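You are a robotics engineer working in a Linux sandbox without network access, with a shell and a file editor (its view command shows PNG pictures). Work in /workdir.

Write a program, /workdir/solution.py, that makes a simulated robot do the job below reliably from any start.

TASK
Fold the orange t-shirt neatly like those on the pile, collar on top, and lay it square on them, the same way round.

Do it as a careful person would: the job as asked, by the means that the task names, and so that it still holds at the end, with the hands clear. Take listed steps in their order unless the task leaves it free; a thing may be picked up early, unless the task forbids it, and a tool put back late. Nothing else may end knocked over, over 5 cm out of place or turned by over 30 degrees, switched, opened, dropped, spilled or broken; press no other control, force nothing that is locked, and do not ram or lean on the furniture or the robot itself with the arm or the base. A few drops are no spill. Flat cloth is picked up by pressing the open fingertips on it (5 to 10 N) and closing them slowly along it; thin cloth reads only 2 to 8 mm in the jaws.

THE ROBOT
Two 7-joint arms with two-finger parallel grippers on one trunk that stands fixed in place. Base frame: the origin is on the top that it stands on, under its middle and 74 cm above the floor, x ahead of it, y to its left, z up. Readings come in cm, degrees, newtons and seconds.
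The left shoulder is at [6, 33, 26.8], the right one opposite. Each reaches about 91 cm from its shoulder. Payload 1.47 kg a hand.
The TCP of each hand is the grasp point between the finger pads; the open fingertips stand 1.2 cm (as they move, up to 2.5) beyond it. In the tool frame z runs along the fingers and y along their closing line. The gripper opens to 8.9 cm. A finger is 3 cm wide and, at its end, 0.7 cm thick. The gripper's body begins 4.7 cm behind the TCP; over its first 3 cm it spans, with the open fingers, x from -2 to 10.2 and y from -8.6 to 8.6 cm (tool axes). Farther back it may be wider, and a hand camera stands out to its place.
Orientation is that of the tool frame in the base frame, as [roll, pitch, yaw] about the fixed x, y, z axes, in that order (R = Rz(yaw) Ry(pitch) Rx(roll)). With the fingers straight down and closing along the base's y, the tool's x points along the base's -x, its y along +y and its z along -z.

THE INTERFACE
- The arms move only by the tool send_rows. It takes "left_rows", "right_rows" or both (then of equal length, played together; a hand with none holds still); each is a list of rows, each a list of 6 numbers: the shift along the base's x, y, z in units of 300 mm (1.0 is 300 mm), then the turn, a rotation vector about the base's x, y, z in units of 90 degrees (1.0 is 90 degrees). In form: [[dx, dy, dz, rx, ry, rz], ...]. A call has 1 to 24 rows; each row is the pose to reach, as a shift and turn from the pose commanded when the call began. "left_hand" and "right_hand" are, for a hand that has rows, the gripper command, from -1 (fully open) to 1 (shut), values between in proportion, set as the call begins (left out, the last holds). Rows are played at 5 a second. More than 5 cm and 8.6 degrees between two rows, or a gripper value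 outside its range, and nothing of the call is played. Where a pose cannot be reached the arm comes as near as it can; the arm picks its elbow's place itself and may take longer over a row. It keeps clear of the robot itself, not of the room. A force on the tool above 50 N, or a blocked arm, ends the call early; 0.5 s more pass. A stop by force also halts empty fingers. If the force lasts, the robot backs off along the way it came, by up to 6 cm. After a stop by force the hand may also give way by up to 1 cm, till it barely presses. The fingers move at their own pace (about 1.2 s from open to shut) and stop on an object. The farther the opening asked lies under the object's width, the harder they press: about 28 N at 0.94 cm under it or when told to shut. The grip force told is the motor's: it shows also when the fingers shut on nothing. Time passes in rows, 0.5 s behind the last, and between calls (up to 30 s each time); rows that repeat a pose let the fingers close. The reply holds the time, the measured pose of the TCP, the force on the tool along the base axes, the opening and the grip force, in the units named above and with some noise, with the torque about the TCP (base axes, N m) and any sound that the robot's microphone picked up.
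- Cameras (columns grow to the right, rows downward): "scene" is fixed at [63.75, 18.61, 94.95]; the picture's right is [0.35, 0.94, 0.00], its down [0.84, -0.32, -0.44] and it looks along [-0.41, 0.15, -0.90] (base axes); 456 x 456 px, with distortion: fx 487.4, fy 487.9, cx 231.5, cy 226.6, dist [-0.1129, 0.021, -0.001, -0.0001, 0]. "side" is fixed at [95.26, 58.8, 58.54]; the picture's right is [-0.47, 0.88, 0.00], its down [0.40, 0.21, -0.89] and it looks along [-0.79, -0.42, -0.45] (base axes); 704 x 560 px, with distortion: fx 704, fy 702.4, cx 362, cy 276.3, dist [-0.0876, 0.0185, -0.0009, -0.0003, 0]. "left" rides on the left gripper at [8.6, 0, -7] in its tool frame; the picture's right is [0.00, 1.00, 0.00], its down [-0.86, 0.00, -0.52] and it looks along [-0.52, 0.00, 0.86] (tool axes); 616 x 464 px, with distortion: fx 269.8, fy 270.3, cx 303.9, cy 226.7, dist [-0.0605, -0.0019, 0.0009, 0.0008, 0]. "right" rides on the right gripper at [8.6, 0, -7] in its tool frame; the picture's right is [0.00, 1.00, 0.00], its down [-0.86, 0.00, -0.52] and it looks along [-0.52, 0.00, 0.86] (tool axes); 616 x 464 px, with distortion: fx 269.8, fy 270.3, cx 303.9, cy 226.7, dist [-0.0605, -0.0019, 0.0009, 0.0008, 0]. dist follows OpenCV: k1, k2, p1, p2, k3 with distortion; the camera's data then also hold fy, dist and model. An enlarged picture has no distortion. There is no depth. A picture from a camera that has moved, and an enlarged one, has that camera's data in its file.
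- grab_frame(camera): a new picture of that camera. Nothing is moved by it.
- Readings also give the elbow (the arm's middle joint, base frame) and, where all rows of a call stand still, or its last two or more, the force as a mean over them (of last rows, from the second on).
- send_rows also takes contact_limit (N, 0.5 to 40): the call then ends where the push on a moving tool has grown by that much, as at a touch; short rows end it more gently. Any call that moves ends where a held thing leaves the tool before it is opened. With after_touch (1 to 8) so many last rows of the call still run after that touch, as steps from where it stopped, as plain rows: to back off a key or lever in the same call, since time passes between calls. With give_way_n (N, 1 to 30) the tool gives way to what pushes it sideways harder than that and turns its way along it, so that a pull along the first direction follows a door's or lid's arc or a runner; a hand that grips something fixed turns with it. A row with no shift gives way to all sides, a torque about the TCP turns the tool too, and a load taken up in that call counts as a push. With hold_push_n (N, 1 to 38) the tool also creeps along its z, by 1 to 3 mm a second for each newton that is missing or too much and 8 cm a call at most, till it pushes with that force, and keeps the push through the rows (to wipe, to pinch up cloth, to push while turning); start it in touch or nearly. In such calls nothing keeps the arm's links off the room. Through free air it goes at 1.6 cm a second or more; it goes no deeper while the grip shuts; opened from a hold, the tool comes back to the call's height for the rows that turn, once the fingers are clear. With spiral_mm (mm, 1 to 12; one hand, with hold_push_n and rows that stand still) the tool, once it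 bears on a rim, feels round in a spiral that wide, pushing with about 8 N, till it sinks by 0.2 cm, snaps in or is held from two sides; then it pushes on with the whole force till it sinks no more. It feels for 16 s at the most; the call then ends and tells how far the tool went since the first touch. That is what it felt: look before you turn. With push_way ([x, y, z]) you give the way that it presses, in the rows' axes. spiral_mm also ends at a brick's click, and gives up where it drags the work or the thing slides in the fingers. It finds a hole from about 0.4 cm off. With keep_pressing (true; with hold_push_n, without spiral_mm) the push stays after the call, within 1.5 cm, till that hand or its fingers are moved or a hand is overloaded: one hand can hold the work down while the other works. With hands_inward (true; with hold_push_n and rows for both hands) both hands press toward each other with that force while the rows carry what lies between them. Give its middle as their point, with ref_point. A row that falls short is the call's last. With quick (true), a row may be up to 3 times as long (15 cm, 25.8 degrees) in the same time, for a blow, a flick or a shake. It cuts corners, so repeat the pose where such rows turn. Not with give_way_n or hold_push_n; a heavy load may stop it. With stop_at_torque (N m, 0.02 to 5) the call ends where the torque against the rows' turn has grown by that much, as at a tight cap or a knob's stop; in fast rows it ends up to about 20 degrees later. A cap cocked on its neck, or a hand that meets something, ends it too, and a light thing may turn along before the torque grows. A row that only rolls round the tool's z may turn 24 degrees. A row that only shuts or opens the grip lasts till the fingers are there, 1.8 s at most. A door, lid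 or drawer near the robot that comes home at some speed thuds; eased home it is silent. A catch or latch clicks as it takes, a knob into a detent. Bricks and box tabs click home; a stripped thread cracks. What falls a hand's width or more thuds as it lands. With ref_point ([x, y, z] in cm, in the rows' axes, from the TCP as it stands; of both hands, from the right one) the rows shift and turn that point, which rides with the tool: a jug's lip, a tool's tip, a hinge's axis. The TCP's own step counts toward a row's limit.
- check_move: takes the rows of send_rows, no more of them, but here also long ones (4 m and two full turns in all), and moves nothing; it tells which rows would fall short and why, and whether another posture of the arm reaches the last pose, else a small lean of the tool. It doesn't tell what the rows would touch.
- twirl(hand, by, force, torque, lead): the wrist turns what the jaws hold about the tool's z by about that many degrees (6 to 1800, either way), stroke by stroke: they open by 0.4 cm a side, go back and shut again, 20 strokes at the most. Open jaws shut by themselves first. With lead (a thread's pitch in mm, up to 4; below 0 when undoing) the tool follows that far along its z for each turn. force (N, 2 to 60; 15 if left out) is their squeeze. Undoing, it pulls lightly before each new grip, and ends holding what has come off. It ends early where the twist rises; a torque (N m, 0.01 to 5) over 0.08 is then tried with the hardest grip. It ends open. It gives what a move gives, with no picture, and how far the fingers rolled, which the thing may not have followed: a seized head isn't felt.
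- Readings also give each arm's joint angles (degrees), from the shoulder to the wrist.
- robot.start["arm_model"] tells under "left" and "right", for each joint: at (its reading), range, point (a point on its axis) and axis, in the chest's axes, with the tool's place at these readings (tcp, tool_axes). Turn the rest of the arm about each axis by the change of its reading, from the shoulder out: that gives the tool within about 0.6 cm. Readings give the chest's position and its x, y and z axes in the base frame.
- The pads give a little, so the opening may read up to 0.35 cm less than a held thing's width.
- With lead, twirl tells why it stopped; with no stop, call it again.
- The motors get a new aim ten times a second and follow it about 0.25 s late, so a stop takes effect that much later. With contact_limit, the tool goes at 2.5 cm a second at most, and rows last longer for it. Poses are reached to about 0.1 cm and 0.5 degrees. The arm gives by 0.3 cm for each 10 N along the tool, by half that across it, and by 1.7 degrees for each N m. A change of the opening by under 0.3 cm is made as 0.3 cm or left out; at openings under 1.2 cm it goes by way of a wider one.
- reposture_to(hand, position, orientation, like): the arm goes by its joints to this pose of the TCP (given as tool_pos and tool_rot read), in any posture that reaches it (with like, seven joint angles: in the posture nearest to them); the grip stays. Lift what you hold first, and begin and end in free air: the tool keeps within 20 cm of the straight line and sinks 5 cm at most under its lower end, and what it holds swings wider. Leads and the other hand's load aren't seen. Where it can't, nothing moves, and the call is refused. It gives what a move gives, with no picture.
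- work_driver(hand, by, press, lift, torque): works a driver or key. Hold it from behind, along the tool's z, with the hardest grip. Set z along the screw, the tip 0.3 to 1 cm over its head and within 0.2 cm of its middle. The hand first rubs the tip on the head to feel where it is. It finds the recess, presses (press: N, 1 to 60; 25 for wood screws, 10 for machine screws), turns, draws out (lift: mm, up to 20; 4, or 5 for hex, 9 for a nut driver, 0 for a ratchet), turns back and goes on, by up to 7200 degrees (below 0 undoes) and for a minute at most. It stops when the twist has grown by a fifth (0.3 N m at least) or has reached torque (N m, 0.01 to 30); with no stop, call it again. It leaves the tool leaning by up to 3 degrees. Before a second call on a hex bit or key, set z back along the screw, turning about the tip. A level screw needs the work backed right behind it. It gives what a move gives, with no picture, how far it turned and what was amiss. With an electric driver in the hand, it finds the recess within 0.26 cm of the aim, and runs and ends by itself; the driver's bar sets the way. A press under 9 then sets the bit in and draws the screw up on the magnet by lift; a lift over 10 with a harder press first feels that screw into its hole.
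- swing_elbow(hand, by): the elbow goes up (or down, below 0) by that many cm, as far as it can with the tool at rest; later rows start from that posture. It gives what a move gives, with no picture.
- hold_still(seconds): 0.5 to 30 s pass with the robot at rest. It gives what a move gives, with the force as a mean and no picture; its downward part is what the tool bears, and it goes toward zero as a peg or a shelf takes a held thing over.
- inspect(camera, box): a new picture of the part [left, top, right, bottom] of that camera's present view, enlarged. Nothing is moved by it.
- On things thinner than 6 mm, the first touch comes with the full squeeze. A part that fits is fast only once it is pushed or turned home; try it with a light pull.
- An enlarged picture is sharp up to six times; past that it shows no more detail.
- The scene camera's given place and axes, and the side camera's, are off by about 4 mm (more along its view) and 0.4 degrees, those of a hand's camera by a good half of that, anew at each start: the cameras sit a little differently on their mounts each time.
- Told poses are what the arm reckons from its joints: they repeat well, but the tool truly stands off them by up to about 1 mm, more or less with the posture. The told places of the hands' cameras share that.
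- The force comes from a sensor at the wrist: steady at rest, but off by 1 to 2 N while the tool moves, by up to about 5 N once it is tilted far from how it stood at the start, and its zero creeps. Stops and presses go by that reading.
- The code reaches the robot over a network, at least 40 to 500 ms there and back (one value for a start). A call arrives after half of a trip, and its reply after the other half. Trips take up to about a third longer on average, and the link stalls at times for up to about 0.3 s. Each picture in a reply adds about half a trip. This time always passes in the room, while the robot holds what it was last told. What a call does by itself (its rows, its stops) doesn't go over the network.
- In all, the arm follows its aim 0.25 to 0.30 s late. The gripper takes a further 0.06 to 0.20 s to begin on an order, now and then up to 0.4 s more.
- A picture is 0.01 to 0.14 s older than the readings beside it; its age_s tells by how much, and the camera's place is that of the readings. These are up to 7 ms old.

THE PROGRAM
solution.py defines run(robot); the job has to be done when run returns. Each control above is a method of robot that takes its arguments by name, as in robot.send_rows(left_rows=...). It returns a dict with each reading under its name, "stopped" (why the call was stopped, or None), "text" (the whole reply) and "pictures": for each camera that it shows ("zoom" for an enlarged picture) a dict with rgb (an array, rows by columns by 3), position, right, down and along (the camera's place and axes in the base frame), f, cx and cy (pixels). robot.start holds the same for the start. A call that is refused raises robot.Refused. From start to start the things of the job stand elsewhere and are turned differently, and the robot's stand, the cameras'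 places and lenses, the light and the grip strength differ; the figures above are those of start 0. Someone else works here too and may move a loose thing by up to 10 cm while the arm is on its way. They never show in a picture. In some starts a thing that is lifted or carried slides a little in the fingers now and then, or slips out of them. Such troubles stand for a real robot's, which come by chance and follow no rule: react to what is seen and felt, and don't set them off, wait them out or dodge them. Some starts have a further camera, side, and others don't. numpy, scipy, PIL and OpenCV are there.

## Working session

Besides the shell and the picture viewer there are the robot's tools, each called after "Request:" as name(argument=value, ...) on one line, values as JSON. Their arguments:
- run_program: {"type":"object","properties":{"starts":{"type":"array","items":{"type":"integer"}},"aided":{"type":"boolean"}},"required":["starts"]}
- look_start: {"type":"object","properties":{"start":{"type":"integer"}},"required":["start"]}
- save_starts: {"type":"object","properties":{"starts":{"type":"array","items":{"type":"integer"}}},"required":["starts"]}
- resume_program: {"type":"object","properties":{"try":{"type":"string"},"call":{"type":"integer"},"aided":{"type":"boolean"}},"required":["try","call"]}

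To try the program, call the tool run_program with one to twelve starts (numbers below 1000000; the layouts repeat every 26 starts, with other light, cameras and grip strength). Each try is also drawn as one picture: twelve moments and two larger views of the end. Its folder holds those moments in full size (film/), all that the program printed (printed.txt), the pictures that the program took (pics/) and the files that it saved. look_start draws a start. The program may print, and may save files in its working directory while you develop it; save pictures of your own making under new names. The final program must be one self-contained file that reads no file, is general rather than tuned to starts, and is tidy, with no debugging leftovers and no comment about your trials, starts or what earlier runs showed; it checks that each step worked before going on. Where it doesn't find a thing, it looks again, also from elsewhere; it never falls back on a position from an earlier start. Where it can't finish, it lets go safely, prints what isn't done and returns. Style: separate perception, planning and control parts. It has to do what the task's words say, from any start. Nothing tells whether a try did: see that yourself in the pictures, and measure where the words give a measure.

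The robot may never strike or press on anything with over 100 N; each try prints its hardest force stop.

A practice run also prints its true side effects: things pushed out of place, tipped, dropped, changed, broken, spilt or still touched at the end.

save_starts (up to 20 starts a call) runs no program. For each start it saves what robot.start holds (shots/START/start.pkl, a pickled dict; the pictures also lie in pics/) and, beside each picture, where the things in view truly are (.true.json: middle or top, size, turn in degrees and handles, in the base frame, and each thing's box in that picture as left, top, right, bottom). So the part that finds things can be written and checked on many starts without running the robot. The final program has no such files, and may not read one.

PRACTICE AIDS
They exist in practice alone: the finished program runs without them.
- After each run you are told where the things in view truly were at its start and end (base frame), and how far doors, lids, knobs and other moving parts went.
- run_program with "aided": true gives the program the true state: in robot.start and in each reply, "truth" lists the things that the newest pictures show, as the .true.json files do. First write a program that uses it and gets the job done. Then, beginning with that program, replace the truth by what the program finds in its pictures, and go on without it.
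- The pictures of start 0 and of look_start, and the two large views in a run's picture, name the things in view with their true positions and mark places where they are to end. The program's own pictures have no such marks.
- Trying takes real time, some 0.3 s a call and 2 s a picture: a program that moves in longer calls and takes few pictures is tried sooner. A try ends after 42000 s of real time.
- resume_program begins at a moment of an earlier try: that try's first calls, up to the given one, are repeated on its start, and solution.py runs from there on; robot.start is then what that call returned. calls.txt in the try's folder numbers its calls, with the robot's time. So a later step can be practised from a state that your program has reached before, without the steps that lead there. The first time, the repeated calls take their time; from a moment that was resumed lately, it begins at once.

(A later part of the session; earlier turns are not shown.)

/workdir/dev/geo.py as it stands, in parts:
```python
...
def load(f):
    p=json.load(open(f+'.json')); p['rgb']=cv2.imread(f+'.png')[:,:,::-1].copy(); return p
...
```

```bash
cd /workdir; cat dev/jit.py; cat dev/geo.py; cat dev/mock0.py; cat dev/m.py
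```

```text
"""Tiny Python-subset -> x86-64 compiler. Floats are 4-lane float32 (scalars broadcast), ints are int64."""
import ast,inspect,ctypes,mmap,struct,textwrap,numpy as np
IR=[0,1,6,7,8,9,10,11]
class C:
    def __init__(s,fn):
        t=ast.parse(textwrap.dedent(inspect.getsource(fn))).body[0]
        s.b=bytearray(); s.var={}; s.n=0; s.con={}; s.lab={}; s.fix=[]; s.nl=0; s.loops=[]; s.args=[]
        for a in t.args.args:
            k=ast.unparse(a.annotation).strip("'"); s.args.append(k); s.slot(a.arg,{'float':'f','int':'i'}.get(k,k))
        s.e(0x53,0x48,0x89,0xfb); s.end=s.new()
        for st in t.body: s.stmt(st)
        s.mark(s.end); s.e(0x5b,0xc3)
        for p,l in s.fix: s.b[p:p+4]=struct.pack('<i',s.lab[l]-p-4)
        s.mem=mmap.mmap(-1,len(s.b)+64,prot=7); s.mem.write(bytes(s.b))
        s.f=ctypes.CFUNCTYPE(ctypes.c_int64,ctypes.c_void_p)(ctypes.addressof(ctypes.c_char.from_buffer(s.mem)))
        raw=np.zeros(s.n*4+8,np.float32); o=(-raw.ctypes.data%16)//4; s.F=raw[o:o+s.n*4].reshape(-1,4); s.I=s.F.view(np.int64); s.p=s.F.ctypes.data
        for v,i in s.con.items():
            if v=='abs': s.F.view(np.uint32)[i//16]=0x7fffffff
            else: s.F[i//16]=v
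    def bind(s,*a):
        for i,(k,v) in enumerate(zip(s.args,a)):
            if k=='float': s.F[i]=v
            elif k=='int': s.I[i,0]=v
            else:
                assert v.dtype==(np.int32 if k=='I' else np.float32) and v.flags.c_contiguous,(i,k,v.dtype); s.I[i,0]=v.ctypes.data
    def __call__(s,*a):
        assert len(a)==len(s.args); s.bind(*a); return s.f(s.p)
    def e(s,*b): s.b+=bytes(b)
    def slot(s,n,t):
        if n not in s.var: s.var[n]=(s.n*16,t); s.n+=1
        assert s.var[n][1]==t,(n,t); return s.var[n][0]
    def const(s,v):
        if v not in s.con: s.con[v]=s.n*16; s.n+=1
        return ('m',3,s.con[v])
    def new(s): s.nl+=1; return s.nl
    def mark(s,l): s.lab[l]=len(s.b)
    def jmp(s,l,cc=None):
        s.e(0xe9) if cc is None else s.e(0x0f,0x80+cc)
        s.fix.append((len(s.b),l)); s.e(0,0,0,0)
    def op(s,pre,opc,r,rm,w=0,imm=b''):
        s.b+=bytes(pre); base=rm if isinstance(rm,int) else rm[1]
        rex=0x40|w<<3|(r>>3)<<2|base>>3
        if rex!=0x40: s.e(rex)
        s.b+=bytes(opc)
        if isinstance(rm,int): s.e(0xc0|(r&7)<<3|rm&7)
        else: s.e(0x80|(r&7)<<3|base&7); s.b+=struct.pack('<i',rm[2])
        s.b+=imm
    def ty(s,n):
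        if isinstance(n,ast.Constant): return 'i' if isinstance(n.value,int) else 'f'
        if isinstance(n,ast.Name): return s.var[n.id][1]
        if isinstance(n,ast.Subscript): return 'i' if s.var[n.value.id][1]=='I' else 'f'
        if isinstance(n,ast.Attribute): return 'f'
        if isinstance(n,ast.UnaryOp): return s.ty(n.operand)
        if isinstance(n,ast.BinOp): return 'i' if s.ty(n.left)==s.ty(n.right)=='i' and not isinstance(n.op,ast.Div) else 'f'
        if isinstance(n,ast.Call):
            if n.func.id=='int': return 'i'
            if n.func.id in('min','max') and all(s.ty(a)=='i' for a in n.args): return 'i'
            return 'f'
    def addr(s,n,i):
        o,t=s.var[n.value.id]; sh=4 if t=='V' else 2; ix=n.slice; d=0
        if isinstance(ix,ast.BinOp) and isinstance(ix.op,ast.Add) and isinstance(ix.right,ast.Constant): d=ix.right.value; ix=ix.left
        s.iex(ix,i,14); s.op([],[0xc1],4,IR[i],1,bytes([sh])); s.op([],[0x03],IR[i],('m',3,o),1); return ('m',IR[i],d<<sh)
    def irm(s,n,i,x):
        if isinstance(n,ast.Name): return ('m',3,s.var[n.id][0])
        s.iex(n,i,x); return IR[i]
    def iex(s,n,i,x):
        r=IR[i]; assert s.ty(n)=='i',ast.unparse(n)
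        if isinstance(n,ast.Constant): s.op([],[0xc7],0,r,1,struct.pack('<i',n.value))
        elif isinstance(n,ast.Name): s.op([],[0x8b],r,('m',3,s.var[n.id][0]),1)
        elif isinstance(n,ast.Subscript): s.op([],[0x63],r,s.addr(n,i),1)
        elif isinstance(n,ast.UnaryOp): s.iex(n.operand,i,x); s.op([],[0xf7],3,r,1)
        elif isinstance(n,ast.BinOp):
            s.iex(n.left,i,x); o={ast.Add:[3],ast.Sub:[0x2b],ast.Mult:[0x0f,0xaf],ast.BitAnd:[0x23],ast.BitXor:[0x33]}[type(n.op)]; s.op([],o,r,s.irm(n.right,i+1,x),1)
        elif n.func.id=='int':
            s.fex(n.args[0],x,i); s.op([0x66],[0x0f,0x3a,0x08],x,x,0,b'\x09'); s.op([0xf3],[0x0f,0x2c],r,x,1)
        else:
            s.iex(n.args[0],i,x); s.iex(n.args[1],i+1,x); s.op([],[0x3b],r,IR[i+1],1); s.op([],[0x0f,0x4f if n.func.id=='min' else 0x4c],r,IR[i+1],1)
    def frm(s,n,x,i):
        if isinstance(n,ast.Constant): return s.const(float(n.value))
        if isinstance(n,ast.Name) and s.ty(n)=='f': return ('m',3,s.var[n.id][0])
        s.fex(n,x,i); return x
    def shuf(s,x,k): s.op([],[0x0f,0xc6],x,x,0,bytes([k]))
    def fex(s,n,x,i):
        P=lambda o,a,b:s.op([],[0x0f,o],a,b)
        if isinstance(n,ast.Constant) or isinstance(n,ast.Name) and s.ty(n)=='f': P(0x28,x,s.frm(n,x,i))
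        elif s.ty(n)=='i': s.iex(n,i,x); P(0x57,x,x); s.op([0xf3],[0x0f,0x2a],x,IR[i],1); s.shuf(x,0)
        elif isinstance(n,ast.Subscript):
            a=s.addr(n,i)
            if s.var[n.value.id][1]=='V': P(0x10,x,a)
            else: s.op([0xf3],[0x0f,0x10],x,a); s.shuf(x,0)
        elif isinstance(n,ast.Attribute): s.fex(n.value,x,i); s.shuf(x,85*'xyzw'.index(n.attr))
        elif isinstance(n,ast.UnaryOp): s.fex(n.operand,x,i); P(0x59,x,s.const(-1.0))
        elif isinstance(n,ast.BinOp): s.fex(n.left,x,i); P({ast.Add:0x58,ast.Sub:0x5c,ast.Mult:0x59,ast.Div:0x5e}[type(n.op)],x,s.frm(n.right,x+1,i))
        else:
            f=n.func.id; a=n.args
            if f=='vec':
                P(0x57,x,x)
                for k,c in enumerate(a): s.fex(c,x+1,i); s.op([0x66],[0x0f,0x3a,0x0c],x,x+1,0,bytes([1<<k]))
                return
            s.fex(a[0],x,i)
            if f=='sqrt': P(0x51,x,x)
            elif f=='float': pass
            elif f=='abs': P(0x54,x,s.const('abs'))
            elif f in('min','max'): P(0x5d if f=='min' else 0x5f,x,s.frm(a[1],x+1,i))
            elif f=='dot':
                P(0x59,x,s.frm(a[1],x+1,i)); P(0x28,x+1,x); s.shuf(x+1,0xb1); P(0x58,x,x+1); P(0x28,x+1,x); s.shuf(x+1,0x4e); P(0x58,x,x+1)
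            elif f=='cross':
                s.fex(a[1],x+1,i); P(0x28,x+2,x); s.shuf(x+2,0xc9); P(0x59,x+2,x+1); s.shuf(x+1,0xc9); P(0x59,x,x+1); P(0x5c,x,x+2); s.shuf(x,0xc9)
            else: raise ValueError(f)
    def cond(s,n,no):
        if isinstance(n,ast.BoolOp):
            if isinstance(n.op,ast.And):
                for v in n.values: s.cond(v,no)
            else:
                yes=s.new()
                for v in n.values[:-1]: nx=s.new(); s.cond(v,nx); s.jmp(yes); s.mark(nx)
                s.cond(n.values[-1],no); s.mark(yes)
            return
        a,b,o=n.left,n.comparators[0],type(n.ops[0])
        if s.ty(a)==s.ty(b)=='i':
            s.iex(a,0,0); s.op([],[0x3b],0,s.irm(b,1,0),1); s.jmp(no,{ast.Lt:0xd,ast.LtE:0xf,ast.Gt:0xe,ast.GtE:0xc,ast.Eq:5,ast.NotEq:4}[o])
        else:
            s.fex(a,0,0); s.op([],[0x0f,0x2f],0,s.frm(b,1,0)); s.jmp(no,{ast.Lt:3,ast.LtE:7,ast.Gt:6,ast.GtE:2,ast.Eq:5,ast.NotEq:4}[o])
    def stmt(s,n):
        if isinstance(n,ast.AugAssign): n=ast.Assign([n.target],ast.BinOp(n.target,n.op,n.value))
        if isinstance(n,ast.Assign):
            t=n.targets[0]; k=s.ty(n.value)
            if isinstance(t,ast.Name):
                if t.id in s.var: k=s.var[t.id][1]
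                if k=='i': s.iex(n.value,0,0); s.op([],[0x89],0,('m',3,s.slot(t.id,k)),1)
                else: s.fex(n.value,0,0); s.op([],[0x0f,0x29],0,('m',3,s.slot(t.id,k)))
            else:
                k=s.var[t.value.id][1]
                if k=='I': s.iex(n.value,0,0); s.op([],[0x89],0,s.addr(t,1))
                else: s.fex(n.value,0,0); s.op([] if k=='V' else [0xf3],[0x0f,0x11],0,s.addr(t,0))
        elif isinstance(n,ast.If):
            no,end=s.new(),s.new(); s.cond(n.test,no)
            for b in n.body: s.stmt(b)
            if n.orelse: s.jmp(end)
            s.mark(no)
            for b in n.orelse: s.stmt(b)
            s.mark(end)
        elif isinstance(n,ast.For):
            a=n.iter.args; lo,hi=(ast.Constant(0),a[0]) if len(a)==1 else a[:2]; hn=ast.Name(f'_h{s.new()}')
            s.stmt(ast.Assign([n.target],lo)); s.stmt(ast.Assign([hn],hi)); top,nx,end=s.new(),s.new(),s.new()
            s.mark(top); s.cond(ast.Compare(n.target,[ast.Lt()],[hn]),end); s.loops.append((nx,end))
            for b in n.body: s.stmt(b)
            s.loops.pop(); s.mark(nx); s.op([],[0xff],0,('m',3,s.var[n.target.id][0]),1); s.jmp(top); s.mark(end)
        elif isinstance(n,ast.Continue): s.jmp(s.loops[-1][0])
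        elif isinstance(n,ast.Break): s.jmp(s.loops[-1][1])
        elif isinstance(n,ast.Return): s.iex(n.value,0,0); s.jmp(s.end)
        elif not isinstance(n,(ast.Expr,ast.Pass)): raise ValueError(ast.dump(n))
jit=C
import numpy as np,cv2,json,pickle
def project(p,P):
    d=np.asarray(P,float)-np.asarray(p['position'])
    z=d@np.asarray(p['along']); zz=np.where(z>1e-3,z,np.nan)
    x=d@np.asarray(p['right'])/zz; y=d@np.asarray(p['down'])/zz
    k=p.get('dist')
    if k is not None:
        r2=x*x+y*y; r2=np.where(r2>3.0,np.nan,r2)
        g=1+k[0]*r2+k[1]*r2**2+k[4]*r2**3
        x,y=x*g+2*k[2]*x*y+k[3]*(r2+2*x*x), y*g+k[2]*(r2+2*y*y)+2*k[3]*x*y
    return np.stack([p['f']*x+p['cx'],p.get('fy',p['f'])*y+p['cy']],-1)
def ortho(p,x0,x1,y0,y1,s,z=0):
    # picture: up = +x, left = +y
    xs=np.arange(x1,x0,-1/s); ys=np.arange(y1,y0,-1/s)
    X,Y=np.meshgrid(xs,ys,indexing='ij')
    uv=project(p,np.stack([X,Y,np.full_like(X,z)],-1))
    uv=np.nan_to_num(uv,nan=-10).astype(np.float32)
    im=cv2.remap(p['rgb'],uv[...,0],uv[...,1],cv2.INTER_LINEAR)
    h,w=p['rgb'].shape[:2]
    ok=(uv[...,0]>=0)&(uv[...,0]<w-1)&(uv[...,1]>=0)&(uv[...,1]<h-1)
    return im,ok
def grid(im,x0,x1,y0,y1,s,step=10):
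    for x in range(int(np.ceil(x0/step))*step,int(x1),step):
        r=int((x1-x)*s); cv2.line(im,(0,r),(im.shape[1],r),(0,160,0),1); cv2.putText(im,str(x),(2,r-2),0,0.4,(255,0,0),1)
    for y in range(int(np.ceil(y0/step))*step,int(y1),step):
        c=int((y1-y)*s); cv2.line(im,(c,0),(c,im.shape[0]),(0,160,0),1); cv2.putText(im,str(y),(c+2,12),0,0.4,(255,0,0),1)
    return im
def load(f):
    p=json.load(open(f+'.json')); p['rgb']=cv2.imread(f+'.png')[:,:,::-1].copy(); return p
S2=2**.5
def orthouv(p,u0,u1,v0,v1,s,z=0):
    # picture: down = +u, right = +v
    U,V=np.meshgrid(np.arange(u0,u1,1/s),np.arange(v0,v1,1/s),indexing='ij')
    uv=np.nan_to_num(project(p,np.stack([(U+V)/S2,(V-U)/S2,np.full_like(U,z)],-1)),nan=-10).astype(np.float32)
    return cv2.remap(p['rgb'],uv[...,0],uv[...,1],cv2.INTER_CUBIC)
def griduv(im,u0,u1,v0,v1,s,step=10):
    o=im.copy()
    for u in range(int(np.ceil(u0/step))*step,int(u1),step):
        r=int((u-u0)*s); cv2.line(o,(0,r),(im.shape[1],r),(0,120,0),1)
    for v in range(int(np.ceil(v0/step))*step,int(v1),step):
        c=int((v-v0)*s); cv2.line(o,(c,0),(c,im.shape[0]),(0,120,0),1)
    o=cv2.addWeighted(o,.4,im,.6,0)
    for u in range(int(np.ceil(u0/step))*step,int(u1),step): cv2.putText(o,str(u),(2,int((u-u0)*s)-2),0,0.4,(255,0,0),1)
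    for v in range(int(np.ceil(v0/step))*step,int(v1),step): cv2.putText(o,str(v),(int((v-v0)*s)+2,12),0,0.4,(255,0,0),1)
    return o
if __name__=='__main__':
    import sys
    B=list(map(float,sys.argv[1].split(','))); cols=int(sys.argv[2]); ims=[]
    for f in sys.argv[3:]:
        im=griduv(orthouv(load(f[:-4]),*B[:5],z=B[5] if len(B)>5 else 0.3),*B[:5]); cv2.putText(im,f[5:-4].replace('/pics',''),(30,30),0,.5,(0,0,255),1); ims.append(im[:,:,::-1])
    while len(ims)%cols: ims.append(ims[0]*0)
    cv2.imwrite('out/a.png',np.vstack([np.hstack(ims[i:i+cols]) for i in range(0,len(ims),cols)]))
# kinematic dry run: catches exceptions and unreachable rows
import sys,pickle,json,glob,os,numpy as np; sys.path.insert(0,'/workdir/dev')
from kin import *
class Mock:
    class Refused(Exception): pass
    def __init__(s,k):
        s.start=pickle.load(open(f'/workdir/shots/{k}/start.pkl','rb')); s.start['truth']=json.load(open(f'/workdir/shots/{k}/pics/000_scene.true.json'))['things']
        s.st=dict(s.start); s.arm={h:Arm(s.start,h) for h in('left','right')}
    def send_rows(s,quick=False,**a):
        for h in s.arm:
            rows=a.get(h+'_rows')
            if rows is None: continue
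            p0=np.array(s.st[h+'_tool_pos']); R0=Rot.from_euler('xyz',s.st[h+'_tool_rot'],degrees=True); q=np.radians(s.st[h+'_joint angles']); prev=np.zeros(6)
            for r in np.array(rows,float):
                assert np.linalg.norm((r-prev)[:3])*30<=(15 if quick else 5); prev=r
                p=p0+r[:3]*30; R=Rot.from_rotvec(r[3:]*np.pi/2)*R0
                q,e,er,P=s.arm[h].ik(p,R.as_matrix(),q,n=12)
                if e>.5 or er>2: print('short',h,p.round(),round(e,1),round(er,1),np.degrees(q).round())
            s.st[h+'_tool_pos']=p.round(2).tolist(); s.st[h+'_tool_rot']=R.as_euler('xyz',degrees=True).round(1).tolist(); s.st[h+'_joint angles']=np.degrees(q).round(1).tolist(); n=len(rows)
        s.st['time_s']+=n*.2+.5; return dict(s.st)
    def grab_frame(s,camera): return dict(s.st)
    def inspect(s,**a): return dict(s.st)
    def hold_still(s,seconds): return dict(s.st)
if __name__=='__main__':
    g={}; exec(open('/workdir/solution.py').read(),g); os.chdir('/tmp')
    for k in sys.argv[1:]:
        m=Mock(int(k)); g['run'](m); print(k,'ok',m.st['time_s'])
import sys,cv2,numpy as np
# usage: m.py out cols height files...
out,cols,H=sys.argv[1],int(sys.argv[2]),int(sys.argv[3])
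ims=[]
for f in sys.argv[4:]:
    im=cv2.imread(f); im=cv2.resize(im,(int(im.shape[1]*H/im.shape[0]),H),interpolation=cv2.INTER_CUBIC if H>im.shape[0] else cv2.INTER_AREA)
    cv2.putText(im,f.split('/')[-1][:-4],(4,16),0,0.55,(0,0,255),2); ims.append(im)
rows=[np.hstack(ims[i:i+cols]) for i in range(0,len(ims),cols)]
W=max(r.shape[1] for r in rows)
cv2.imwrite(out,np.vstack([np.pad(r,((0,0),(0,W-r.shape[1]),(0,0))) for r in rows]))
```

```bash
cd /workdir; ls runs/005_start0 runs/005_start0/pics runs/005_start0/film; cat runs/005_start0/log.txt | cut -c1-220; cat shots/0/pics/000_scene.true.json
```

```text
runs/005_start0:
calls.txt
film
film.png
log.txt
pics
printed.txt
solution.py

runs/005_start0/film:
00_0s.png
01_6s.png
02_13s.png
03_13s.png
04_14s.png
05_25s.png
06_29s.png
07_33s.png
08_39s.png
09_39s.png
10_39s.png
11_40s.png

runs/005_start0/pics:
000_left.json
000_left.png
000_right.json
000_right.png
000_scene.json
000_scene.png
000_side.json
000_side.png
004_left.json
004_left.png
012_right.json
012_right.png
013_scene.json
013_scene.png
014_side.json
014_side.png
016_right.json
016_right.png
022_side.json
022_side.png
023_scene.json
023_scene.png
024_right.json
024_right.png
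025_left.json
025_left.png
027_side.json
027_side.png
028_scene.json
028_scene.png
033_left.json
033_left.png
034_right.json
034_right.png
035_scene.json
035_scene.png
036_side.json
036_side.png
037_zoom.json
037_zoom.png
038_zoom.json
038_zoom.png
[1] go t=2.3 real=9 stop=None
    L[45.95, 24.06, 30.97] F[-0.1, 0.2, 0.0] w8.88 q[-17, -15, 26, 118, 7, 76, 29]
    R[34.47, -22.41, 40.11] F[-0.1, 0.0, 0.0] w8.88 q[14, -31, 5, 117, 2, 94, -30]
    own [[44.0, 19.1, 0.1], [38.3, 29.2, 1.8], [48.1, 15.4, 0.1], [20.0, 16.0, 0.1]] neck [33.9, 37.6, 1.3] open 0.18 top 8.3
[2] go t=3.2 real=12 stop=None
    L[45.46, 19.51, 29.99] F[-0.2, -0.1, 0.0] w8.88 q[-12, -14, 27, 118, 6, 74, 13]
    R[32.01, -24.98, 39.97] F[0.3, 0.1, 0.2] w8.88 q[9, -38, 5, 121, 3, 96, -17]
    own [[44.0, 19.1, 0.1], [38.3, 29.2, 1.8], [48.1, 15.4, 0.1], [20.0, 16.0, 0.1]] neck [33.9, 37.6, 1.3] open 0.18 top 8.3
[3] go t=4.2 real=16 stop=None
    L[45.53, 14.42, 11.12] F[-0.5, 0.3, -0.2] w8.88 q[-8, 5, 33, 133, -4, 43, 28]
    R[32.0, -24.99, 39.98] F[0.1, 0.0, -0.3] w8.88 q[9, -38, 5, 121, 3, 96, -17]
    own [[44.0, 19.1, 0.1], [38.3, 29.2, 1.8], [48.1, 15.4, 0.1], [20.0, 16.0, 0.1]] neck [33.9, 37.6, 1.3] open 0.18 top 8.3
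[5] go t=5.6 real=57 stop=None
    L[45.73, 14.59, 2.32] F[1.4, 1.5, 7.2] w8.95 q[-7, 19, 30, 135, -20, 30, 40]
    R[32.01, -24.99, 39.99] F[0.0, 0.0, -0.2] w8.88 q[9, -38, 5, 121, 3, 96, -17]
    own [[44.0, 19.1, 0.1], [38.5, 29.1, 1.8], [48.1, 15.3, 0.1], [20.0, 16.0, 0.1]] neck [33.9, 37.6, 1.2] open 0.18 top 7.1
[6] still t=6.7 real=114 stop=None
    L[45.68, 14.57, 2.34] F[1.6, 1.2, 6.2] w8.95 q[-7, 19, 30, 135, -20, 30, 40]
    R[32.01, -24.99, 39.99] F[0.0, 0.1, -0.2] w8.88 q[9, -38, 5, 121, 3, 96, -17]
    own [[44.0, 19.1, 0.1], [38.5, 29.1, 1.8], [48.1, 15.3, 0.1], [20.0, 16.0, 0.1]] neck [33.9, 37.6, 1.2] open 0.18 top 7.0
[7] still t=10.3 real=337 stop=None
    L[45.67, 14.61, 3.0] F[-0.3, 2.1, 6.4] w0.65 q[-8, 18, 31, 136, -18, 30, 39]
    R[32.01, -24.99, 39.99] F[0.0, 0.1, -0.2] w8.88 q[9, -38, 5, 121, 3, 96, -17]
    own [[44.0, 19.0, 0.1], [40.4, 28.3, 2.6], [48.8, 14.9, 0.1], [20.0, 16.0, 0.1]] neck [34.0, 37.6, 1.2] open 0.18 top 7.0
[8] go t=12.8 real=465 stop=None
    L[45.3, 14.5, 55.75] F[0.0, 0.2, -2.1] w0.6 q[-15, -30, 24, 100, 22, 74, 35]
    R[32.01, -24.99, 39.98] F[0.1, 0.0, -0.1] w8.88 q[9, -38, 5, 121, 3, 96, -17]
    own [[45.1, 19.1, 0.2], [41.0, 13.1, 7.6], [49.2, 13.6, 54.8], [24.6, 19.1, 2.3]] neck [52.9, 16.9, 20.4] open 0.12 top 57.5
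[9] go t=14.0 real=516 stop=None
    L[45.26, 14.42, 55.8] F[-0.3, 0.4, -1.0] w0.6 q[-15, -30, 24, 100, 22, 73, 35]
    R[19.85, 5.82, 30.0] F[-0.1, 0.7, -1.0] w8.88 q[34, -39, 32, 144, 31, 46, -23]
    own [[45.1, 19.1, 0.2], [39.5, 14.2, 7.8], [49.2, 13.6, 54.9], [24.8, 19.2, 2.4]] neck [53.4, 15.8, 20.5] open 0.11 top 57.6
[13] go t=16.4 real=616 stop=None
    L[45.28, 14.45, 55.77] F[-0.1, 0.2, -1.1] w0.6 q[-15, -30, 24, 100, 22, 73, 35]
    R[27.37, 19.0, 11.04] F[0.4, 0.4, -0.1] w8.88 q[-66, -38, 125, 102, 36, 59, 52]
    own [[45.1, 19.1, 0.2], [39.7, 14.1, 7.7], [49.3, 13.6, 54.9], [24.8, 19.2, 2.5]] neck [53.6, 16.0, 20.5] open 0.12 top 57.6
[15] go t=17.8 real=673 stop=None
    L[45.29, 14.47, 55.78] F[-0.1, 0.1, -1.1] w0.6 q[-15, -30, 24, 100, 22, 73, 35]
    R[27.22, 18.9, 1.95] F[0.2, 0.2, 0.1] w8.88 q[-72, -46, 133, 104, 44, 50, 46]
    own [[45.1, 19.1, 0.2], [39.9, 14.2, 7.7], [49.3, 13.6, 54.9], [25.4, 19.9, 2.2]] neck [54.0, 15.5, 20.6] open 0.12 top 57.6
[16] still t=18.9 real=715 stop=None
    L[45.29, 14.47, 55.77] F[-0.1, 0.1, -1.1] w0.6 q[-15, -30, 24, 100, 22, 73, 35]
    R[27.21, 18.88, 1.55] F[0.2, 0.1, 2.7] w8.88 q[-72, -47, 133, 104, 44, 49, 46]
    own [[45.1, 19.1, 0.2], [39.9, 14.2, 7.7], [49.3, 13.6, 54.9], [25.4, 19.8, 2.2]] neck [53.9, 15.5, 20.6] open 0.12 top 57.6
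[17] still t=24.9 real=993 stop=None
    L[45.29, 14.47, 55.78] F[-0.3, 0.1, -1.0] w0.6 q[-15, -30, 24, 100, 22, 73, 35]
    R[27.38, 18.84, 2.8] F[-0.3, -2.4, 5.9] w0.65 q[-71, -46, 132, 104, 44, 50, 47]
    own [[45.1, 19.1, 0.2], [39.7, 14.9, 7.7], [49.3, 13.6, 54.9], [26.2, 19.1, 2.3]] neck [54.1, 15.8, 20.6] open 0.1 top 57.6
[18] go t=28.4 real=1146 stop=None
    L[78.52, 20.47, 45.97] F[-0.5, -0.1, -0.5] w0.6 q[-14, 22, 31, 77, -19, 34, 65]
    R[37.31, -20.53, 45.66] F[0.7, 0.3, -0.8] w0.6 q[-71, 59, 146, 110, -45, 109, 22]
    own [[44.9, -4.3, 0.2], [81.0, 16.0, -2.7], [82.8, 20.9, 45.8], [36.3, -21.1, 44.9]] neck [59.1, 3.1, 27.7] open 0.13 top 48.0
half spans 34.72002304146701 37.50066666074085 hem 41.195752208207104
[23] go t=33.1 real=1334 stop=None
    L[50.18, 53.04, 7.71] F[1.4, -1.4, 2.3] w0.55 q[-66, 21, 43, 124, -21, 42, 36]
    R[9.22, 12.01, 3.98] F[0.3, 0.1, -0.3] w0.6 q[15, 48, 73, 128, -60, 55, 82]
    own [[47.2, -8.6, -12.4], [78.8, 23.9, -7.2], [52.8, 53.7, 5.2], [8.0, 11.1, 3.6]] neck [41.8, 23.4, 0.2] open 0.57 top 8.1
[26] still t=35.8 real=1421 stop=None
    L[50.23, 52.99, 7.7] F[0.2, 0.2, 0.2] w5.95 q[-66, 21, 43, 124, -21, 42, 36]
    R[9.17, 12.04, 3.98] F[0.1, -0.2, 0.1] w5.95 q[16, 48, 73, 128, -60, 55, 82]
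    own [[47.1, -8.6, -12.5], [78.9, 24.1, -7.3], [54.0, 53.4, 5.6], [6.3, 12.7, 0.5]] neck [41.8, 23.4, 0.2] open 0.58 top 8.7
[27] go t=36.8 real=1438 stop=None
    L[50.13, 53.07, 21.52] F[-0.2, 0.4, 0.0] w5.95 q[-73, 5, 50, 115, -5, 61, 24]
    R[9.21, 12.05, 17.99] F[0.4, 0.1, 0.0] w5.95 q[2, 42, 96, 122, -45, 70, 74]
    own [[47.1, -8.6, -12.5], [78.9, 24.1, -7.3], [53.9, 53.4, 5.6], [6.3, 12.7, 0.5]] neck [41.8, 23.4, 0.2] open 0.58 top 8.7
[28] go t=39.1 real=1444 stop=None
    L[43.9, 38.17, 50.02] F[0.3, 0.5, 0.4] w8.88 q[-51, -32, 19, 107, 33, 88, -55]
    R[21.96, -14.9, 50.0] F[0.2, 0.2, -0.5] w8.83 q[-42, 73, 166, 117, -46, 116, 44]
    own [[47.1, -8.6, -12.5], [78.9, 24.1, -7.3], [53.9, 53.4, 5.6], [6.3, 12.7, 0.5]] neck [41.8, 23.4, 0.2] open 0.58 top 8.7
{"time_s": 0.0, "things": [{"name": "orange t-shirt", "centre": [34.5, 21.6, 2.8], "corners": [[20.9, 11.0, 1.7], [47.9, 13.6, 0.9], [41.2, 38.7, 0.2], [23.3, 26.4, 0.1]], "top_z": 8.3, "own_corners": [[44.0, 19.1, 0.1], [38.3, 29.2, 1.8], [48.1, 15.4, 0.1], [20.0, 16.0, 0.1]], "lies_open": 0.18, "neck": [33.9, 37.6, 1.3], "box": [118, 245, 283, 386]}, {"name": "folded t-shirt", "centre": [63.4, 52.5, 2.9], "size": [28.6, 37.2, 2.0], "yaw": 47.0, "tilt": 0, "foot_top_z": [2.0, 3.9], "box": [302, 283, 469, 464]}, {"name": "folded t-shirt", "centre": [62.5, 54.2, 0.9], "size": [28.6, 37.2, 2.0], "yaw": 44.0, "tilt": 0, "foot_top_z": [-0.4, 2.2], "box": [302, 285, 460, 439]}]}
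```

View /workdir/start0/pics/000_side.png

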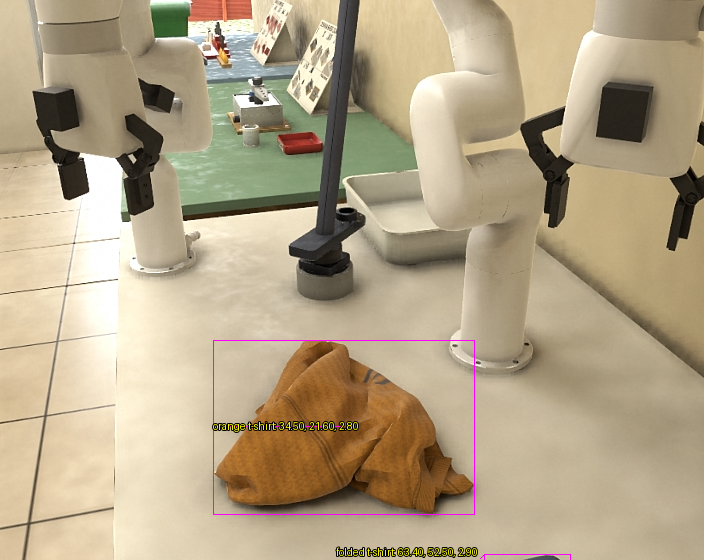

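```bash
cd /workdir; ls runs/004_start1/pics | head -40; python3 dev/m.py out/a.png 3 420 runs/005_start25/pics/*_side.png runs/005_start25/pics/*_left.png 2>&1 | tail -3; ls runs/005_start25/pics runs/005_start3/pics
```

```text
000_left.json
000_left.png
000_right.json
000_right.png
000_scene.json
000_scene.png
000_side.json
000_side.png
002_left.json
002_left.png
003_right.json
003_right.png
004_scene.json
004_scene.png
005_zoom.json
005_zoom.png
006_zoom.json
006_zoom.png
runs/005_start25/pics:
000_left.json
000_left.png
000_right.json
000_right.png
000_scene.json
000_scene.png
000_side.json
000_side.png
003_left.json
003_left.png
009_right.json
009_right.png
010_scene.json
010_scene.png
011_side.json
011_side.png
013_right.json
013_right.png
018_side.json
018_side.png
019_scene.json
019_scene.png
020_right.json
020_right.png
021_left.json
021_left.png
023_side.json
023_side.png
024_scene.json
024_scene.png
029_left.json
029_left.png
030_right.json
030_right.png
031_scene.json
031_scene.png
032_side.json
032_side.png
033_zoom.json
033_zoom.png
034_zoom.json
034_zoom.png

runs/005_start3/pics:
000_left.json
000_left.png
000_right.json
000_right.png
000_scene.json
000_scene.png
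000_side.json
000_side.png
003_left.json
003_left.png
011_right.json
011_right.png
012_scene.json
012_scene.png
013_side.json
013_side.png
015_right.json
015_right.png
022_side.json
022_side.png
023_scene.json
023_scene.png
024_right.json
024_right.png
025_left.json
025_left.png
027_side.json
027_side.png
030_side.json
030_side.png
031_scene.json
031_scene.png
036_left.json
036_left.png
037_right.json
037_right.png
038_scene.json
038_scene.png
039_side.json
039_side.png
040_zoom.json
040_zoom.png
041_zoom.json
041_zoom.png
```

View /workdir/out/a.png

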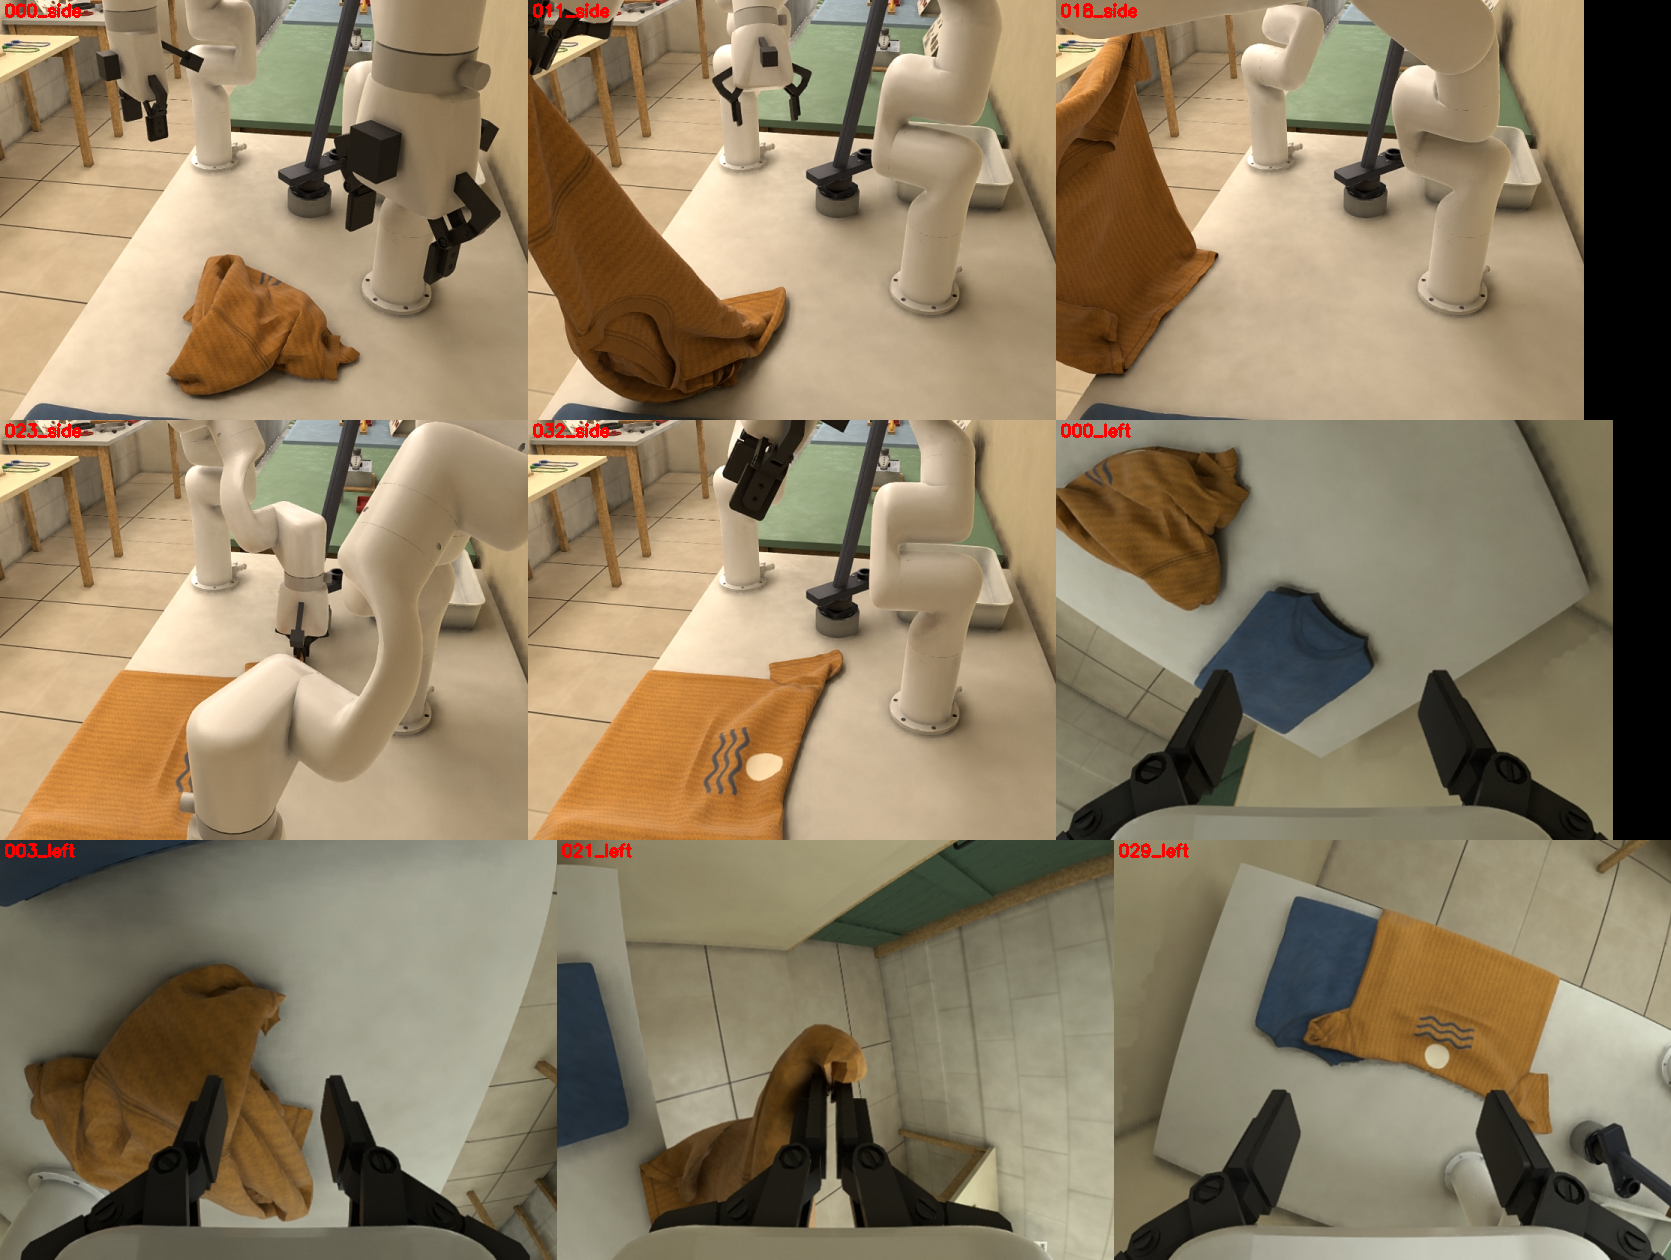

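```bash
cd /workdir; cat dev/kin.py; python3 - <<'E'
import json,numpy as np,pickle
for k in range(26):
    T=json.load(open(f'shots/{k}/pics/000_scene.true.json'))['things']
    import glob
    P=None;H=None
    for f in glob.glob(f'shots/{k}/pics/*.true.json'):
        for t in json.load(open(f))['things']:
            if 'folded' in t['name'] and t['centre'][2]>2: P=t
            if 'orange' in t['name']: H=t
    uv=lambda p:np.round([(p[0]-p[1])/2**.5,(p[0]+p[1])/2**.5]).astype(int).tolist()
    if P is None: print(k,'no pile',uv(H['centre'])); continue
    a=np.radians(P['yaw']); ex=np.array([np.cos(a),np.sin(a)]); ey=np.array([-ex[1],ex[0]]); c=np.array(P['centre'][:2])
    nb=c-14.3*ex-18.6*ey; nt=c-14.3*ex+18.6*ey; fb=c+14.3*ex-18.6*ey
    print(k,'pile',uv(c),P['yaw'],P['size'],'nearbot',uv(nb),round(np.hypot(*(nb-[6,-33]))),'neartop',uv(nt),'farbot',uv(fb),round(np.hypot(*(fb-[6,33]))),'heap',uv(H['centre']),'A',uv(H['own_corners'][2]),'B',uv(H['own_corners'][3]))
s=pickle.load(open('shots/0/start.pkl','rb')); print(s.keys()); print({k:v for k,v in s['pictures']['left'].items() if k!='rgb'}); print(s['arm_model']['left'])
E
```

```text
import numpy as np,pickle
from scipy.spatial.transform import Rotation as Rot
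def rod(a,t):
    K=np.array([[0,-a[2],a[1]],[a[2],0,-a[0]],[-a[1],a[0],0]]); return np.eye(3)+np.sin(t)*K+(1-np.cos(t))*K@K
class Arm:
    def __init__(s,start,h):
        m=start['arm_model'][h]; s.c=np.array(start['chest position']); s.at=np.radians(m['at']); s.rng=np.radians(m['range'])
        s.pt=np.array(m['point'])+s.c; s.ax=np.array(m['axis']); s.ax/=np.linalg.norm(s.ax,axis=1)[:,None]
        s.tcp=np.array(m['tcp'])+s.c; s.R=Rot.from_matrix(np.array(m['tool_axes']).T).as_matrix(); s.side=1 if h=='left' else -1
    def fk(s,q):
        R=np.eye(3); t=np.zeros(3); P=[];A=[]
        for i in range(7):
            p=R@s.pt[i]+t; a=R@s.ax[i]; P.append(p);A.append(a)
            Q=rod(a,q[i]-s.at[i]); R=Q@R; t=Q@(t-p)+p
        return R@s.tcp+t,R@s.R,np.array(P),np.array(A)
    def ik(s,p,R,q,rest=None,n=60):
        q=q.copy()
        for _ in range(n):
            x,Q,P,A=s.fk(q); e=np.r_[p-x,20*Rot.from_matrix(R@Q.T).as_rotvec()]
            J=np.vstack([np.cross(A,x-P).T,20*A.T])
            Ji=J.T@np.linalg.inv(J@J.T+1.0*np.eye(6)); d=Ji@e
            if rest is not None and _<n-8: d+=(np.eye(7)-Ji@J)@(0.2*(rest-q)*np.array([.3,.3,1,.3,.5,.3,.1]))
            d*=min(1,0.35/np.abs(d).max()); q=np.clip(q+d,s.rng[:,0]+.02,s.rng[:,1]-.02)
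        x,Q,P,A=s.fk(q)
        return q,np.linalg.norm(p-x),np.degrees(np.linalg.norm(Rot.from_matrix(R@Q.T).as_rotvec())),P
0 pile [8, 82] 47.0 [28.6, 37.2, 2.0] nearbot [27, 68] 87 neartop [-10, 67] farbot [26, 97] 83 heap [9, 40] A [23, 45] B [3, 25]
1 pile [10, 78] 57.0 [28.6, 37.2, 2.0] nearbot [31, 68] 87 neartop [-5, 60] farbot [25, 95] 81 heap [12, 33] A [25, 40] B [8, 18]
2 pile [6, 51] 42.0 [28.6, 37.2, 2.0] nearbot [24, 36] 55 neartop [-13, 38] farbot [25, 65] 58 heap [13, 13] A [24, 23] B [13, -2]
3 pile [10, 76] 36.0 [28.6, 37.2, 2.0] nearbot [26, 59] 78 neartop [-11, 65] farbot [31, 87] 78 heap [14, 37] A [23, 49] B [16, 22]
4 pile [2, 81] 67.0 [28.6, 37.2, 2.0] nearbot [25, 75] 94 neartop [-9, 61] farbot [14, 101] 81 heap [15, 40] A [28, 47] B [9, 26]
5 pile [10, 71] 53.0 [28.6, 37.2, 2.0] nearbot [30, 60] 79 neartop [-6, 54] farbot [26, 88] 76 heap [13, 35] A [28, 38] B [5, 22]
6 pile [10, 76] 40.0 [28.6, 37.2, 2.0] nearbot [28, 60] 79 neartop [-10, 63] farbot [30, 88] 78 heap [13, 41] A [25, 49] B [10, 25]
7 pile [7, 72] 38.0 [28.6, 37.2, 2.0] nearbot [23, 55] 74 neartop [-14, 60] farbot [27, 83] 72 heap [8, 35] A [18, 46] B [9, 20]
8 pile [5, 76] 55.0 [28.6, 37.2, 2.0] nearbot [26, 65] 84 neartop [-11, 58] farbot [21, 93] 77 heap [10, 38] A [24, 43] B [4, 23]
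9 pile [11, 81] 62.0 [28.6, 37.2, 2.0] nearbot [33, 72] 92 neartop [-2, 61] farbot [25, 100] 84 heap [11, 37] A [23, 46] B [9, 22]
10 pile [1, 82] 66.0 [28.6, 37.2, 2.0] nearbot [24, 75] 94 neartop [-11, 62] farbot [13, 102] 81 heap [16, 42] A [30, 47] B [9, 28]
11 pile [11, 77] 59.0 [28.6, 37.2, 2.0] nearbot [33, 68] 87 neartop [-3, 59] farbot [26, 96] 82 heap [11, 40] A [23, 48] B [8, 25]
12 pile [12, 50] 48.0 [28.6, 37.2, 2.0] nearbot [31, 37] 56 neartop [-6, 35] farbot [30, 65] 62 heap [14, 15] A [26, 24] B [13, -1]
13 pile [2, 77] 59.0 [28.6, 37.2, 2.0] nearbot [23, 68] 87 neartop [-13, 59] farbot [16, 96] 77 heap [2, 43] A [13, 54] B [2, 28]
14 pile [4, 81] 46.0 [28.6, 37.2, 2.0] nearbot [23, 67] 87 neartop [-14, 67] farbot [22, 96] 80 heap [5, 38] A [19, 43] B [-2, 24]
15 pile [6, 74] 43.0 [28.6, 37.2, 2.0] nearbot [24, 59] 78 neartop [-13, 60] farbot [25, 87] 75 heap [15, 39] A [30, 42] B [7, 25]
16 pile [10, 79] 35.0 [28.6, 37.2, 2.0] nearbot [26, 61] 80 neartop [-11, 68] farbot [31, 89] 80 heap [12, 38] A [26, 42] B [5, 24]
17 pile [2, 81] 33.0 [28.6, 37.2, 2.0] nearbot [17, 63] 83 neartop [-20, 70] farbot [23, 91] 76 heap [12, 40] A [26, 45] B [6, 26]
18 pile [12, 74] 36.0 [28.6, 37.2, 2.0] nearbot [28, 57] 76 neartop [-9, 63] farbot [32, 86] 77 heap [3, 40] A [16, 47] B [-2, 25]
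19 pile [12, 76] 55.0 [28.6, 37.2, 2.0] nearbot [32, 65] 85 neartop [-4, 59] farbot [28, 93] 81 heap [10, 39] A [24, 42] B [2, 26]
20 pile [13, 75] 54.0 [28.6, 37.2, 2.0] nearbot [34, 64] 84 neartop [-3, 58] farbot [29, 92] 81 heap [2, 43] A [11, 54] B [4, 27]
21 pile [13, 79] 51.0 [28.6, 37.2, 2.0] nearbot [33, 66] 86 neartop [-4, 62] farbot [30, 95] 83 heap [10, 38] A [20, 49] B [11, 22]
22 pile [8, 77] 44.0 [28.6, 37.2, 2.0] nearbot [27, 63] 82 neartop [-10, 63] farbot [27, 91] 79 heap [6, 39] A [19, 46] B [1, 24]
23 pile [9, 80] 34.0 [28.6, 37.2, 2.0] nearbot [25, 63] 82 neartop [-12, 70] farbot [30, 91] 80 heap [5, 39] A [18, 47] B [2, 24]
24 pile [12, 77] 41.0 [28.6, 37.2, 2.0] nearbot [30, 62] 81 neartop [-7, 64] farbot [32, 90] 81 heap [11, 44] A [22, 54] B [11, 28]
25 no pile [6, 41]
dict_keys(['stopped', 'text', 'time_s', 'left_tool_pos', 'left_tool_rot', 'left_contact_force', 'left_torque', 'left_grip_width', 'left_finger_force', 'left_joint angles', 'left_elbow', 'right_tool_pos', 'right_tool_rot', 'right_contact_force', 'right_torque', 'right_grip_width', 'right_finger_force', 'right_joint angles', 'right_elbow', 'chest position', 'chest axes', 'pictures', 'arm_model'])
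{'position': array([29.18, 51.88, 43.67]), 'right': array([-9.e-04,  1.e+00,  7.e-04]), 'down': array([8.546e-01, 5.000e-04, 5.193e-01]), 'along': array([ 0.5193,  0.001 , -0.8546]), 'f': 269.8, 'cx': 303.9, 'cy': 226.7, 'fy': 270.3, 'dist': array([-0.0605, -0.0019,  0.0009,  0.0008,  0.    ]), 'model': 'radial', 'age_s': 0.024}
{'at': [-56.41, -22.4, 20.11, 114.61, 7.6, 86.46, 141.83], 'range': [[-175.0, 175.0], [-116.0, 118.0], [-175.0, 175.0], [-3.0, 181.0], [-175.0, 175.0], [-95.0, 178.0], [-175.0, 175.0]], 'point': [[6.0, 33.0, 0.0], [6.0, 33.0, 0.0], [-0.18, 23.7, 27.09], [3.85, 26.5, 28.97], [31.72, 47.1, 34.6], [31.72, 47.1, 34.6], [37.72, 51.8, 24.92]], 'axis': [[0.0, 0.0, -1.0], [-0.833, 0.5533, 0.0], [0.2108, 0.3174, -0.9245], [-0.6063, 0.7843, 0.131], [-0.7849, -0.6167, 0.0596], [-0.6179, 0.7863, -0.001], [-0.0023, -0.0006, 1.0]], 'slides': [False, False, False, False, False, False, False], 'tcp': [37.75, 51.81, 9.94], 'tool_axes': [[-1.0, 0.0001, -0.0023], [0.0001, 1.0, 0.0006], [0.0023, 0.0006, -1.0]]}
```

```bash
cd /workdir; python3 dev/m.py out/a.png 3 560 runs/004_start1/pics/005_zoom.png runs/004_start3/pics/005_zoom.png runs/004_start5/pics/005_zoom.png runs/004_start1/pics/006_zoom.png runs/004_start3/pics/006_zoom.png runs/004_start5/pics/006_zoom.png
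```

```text
(no output)
```

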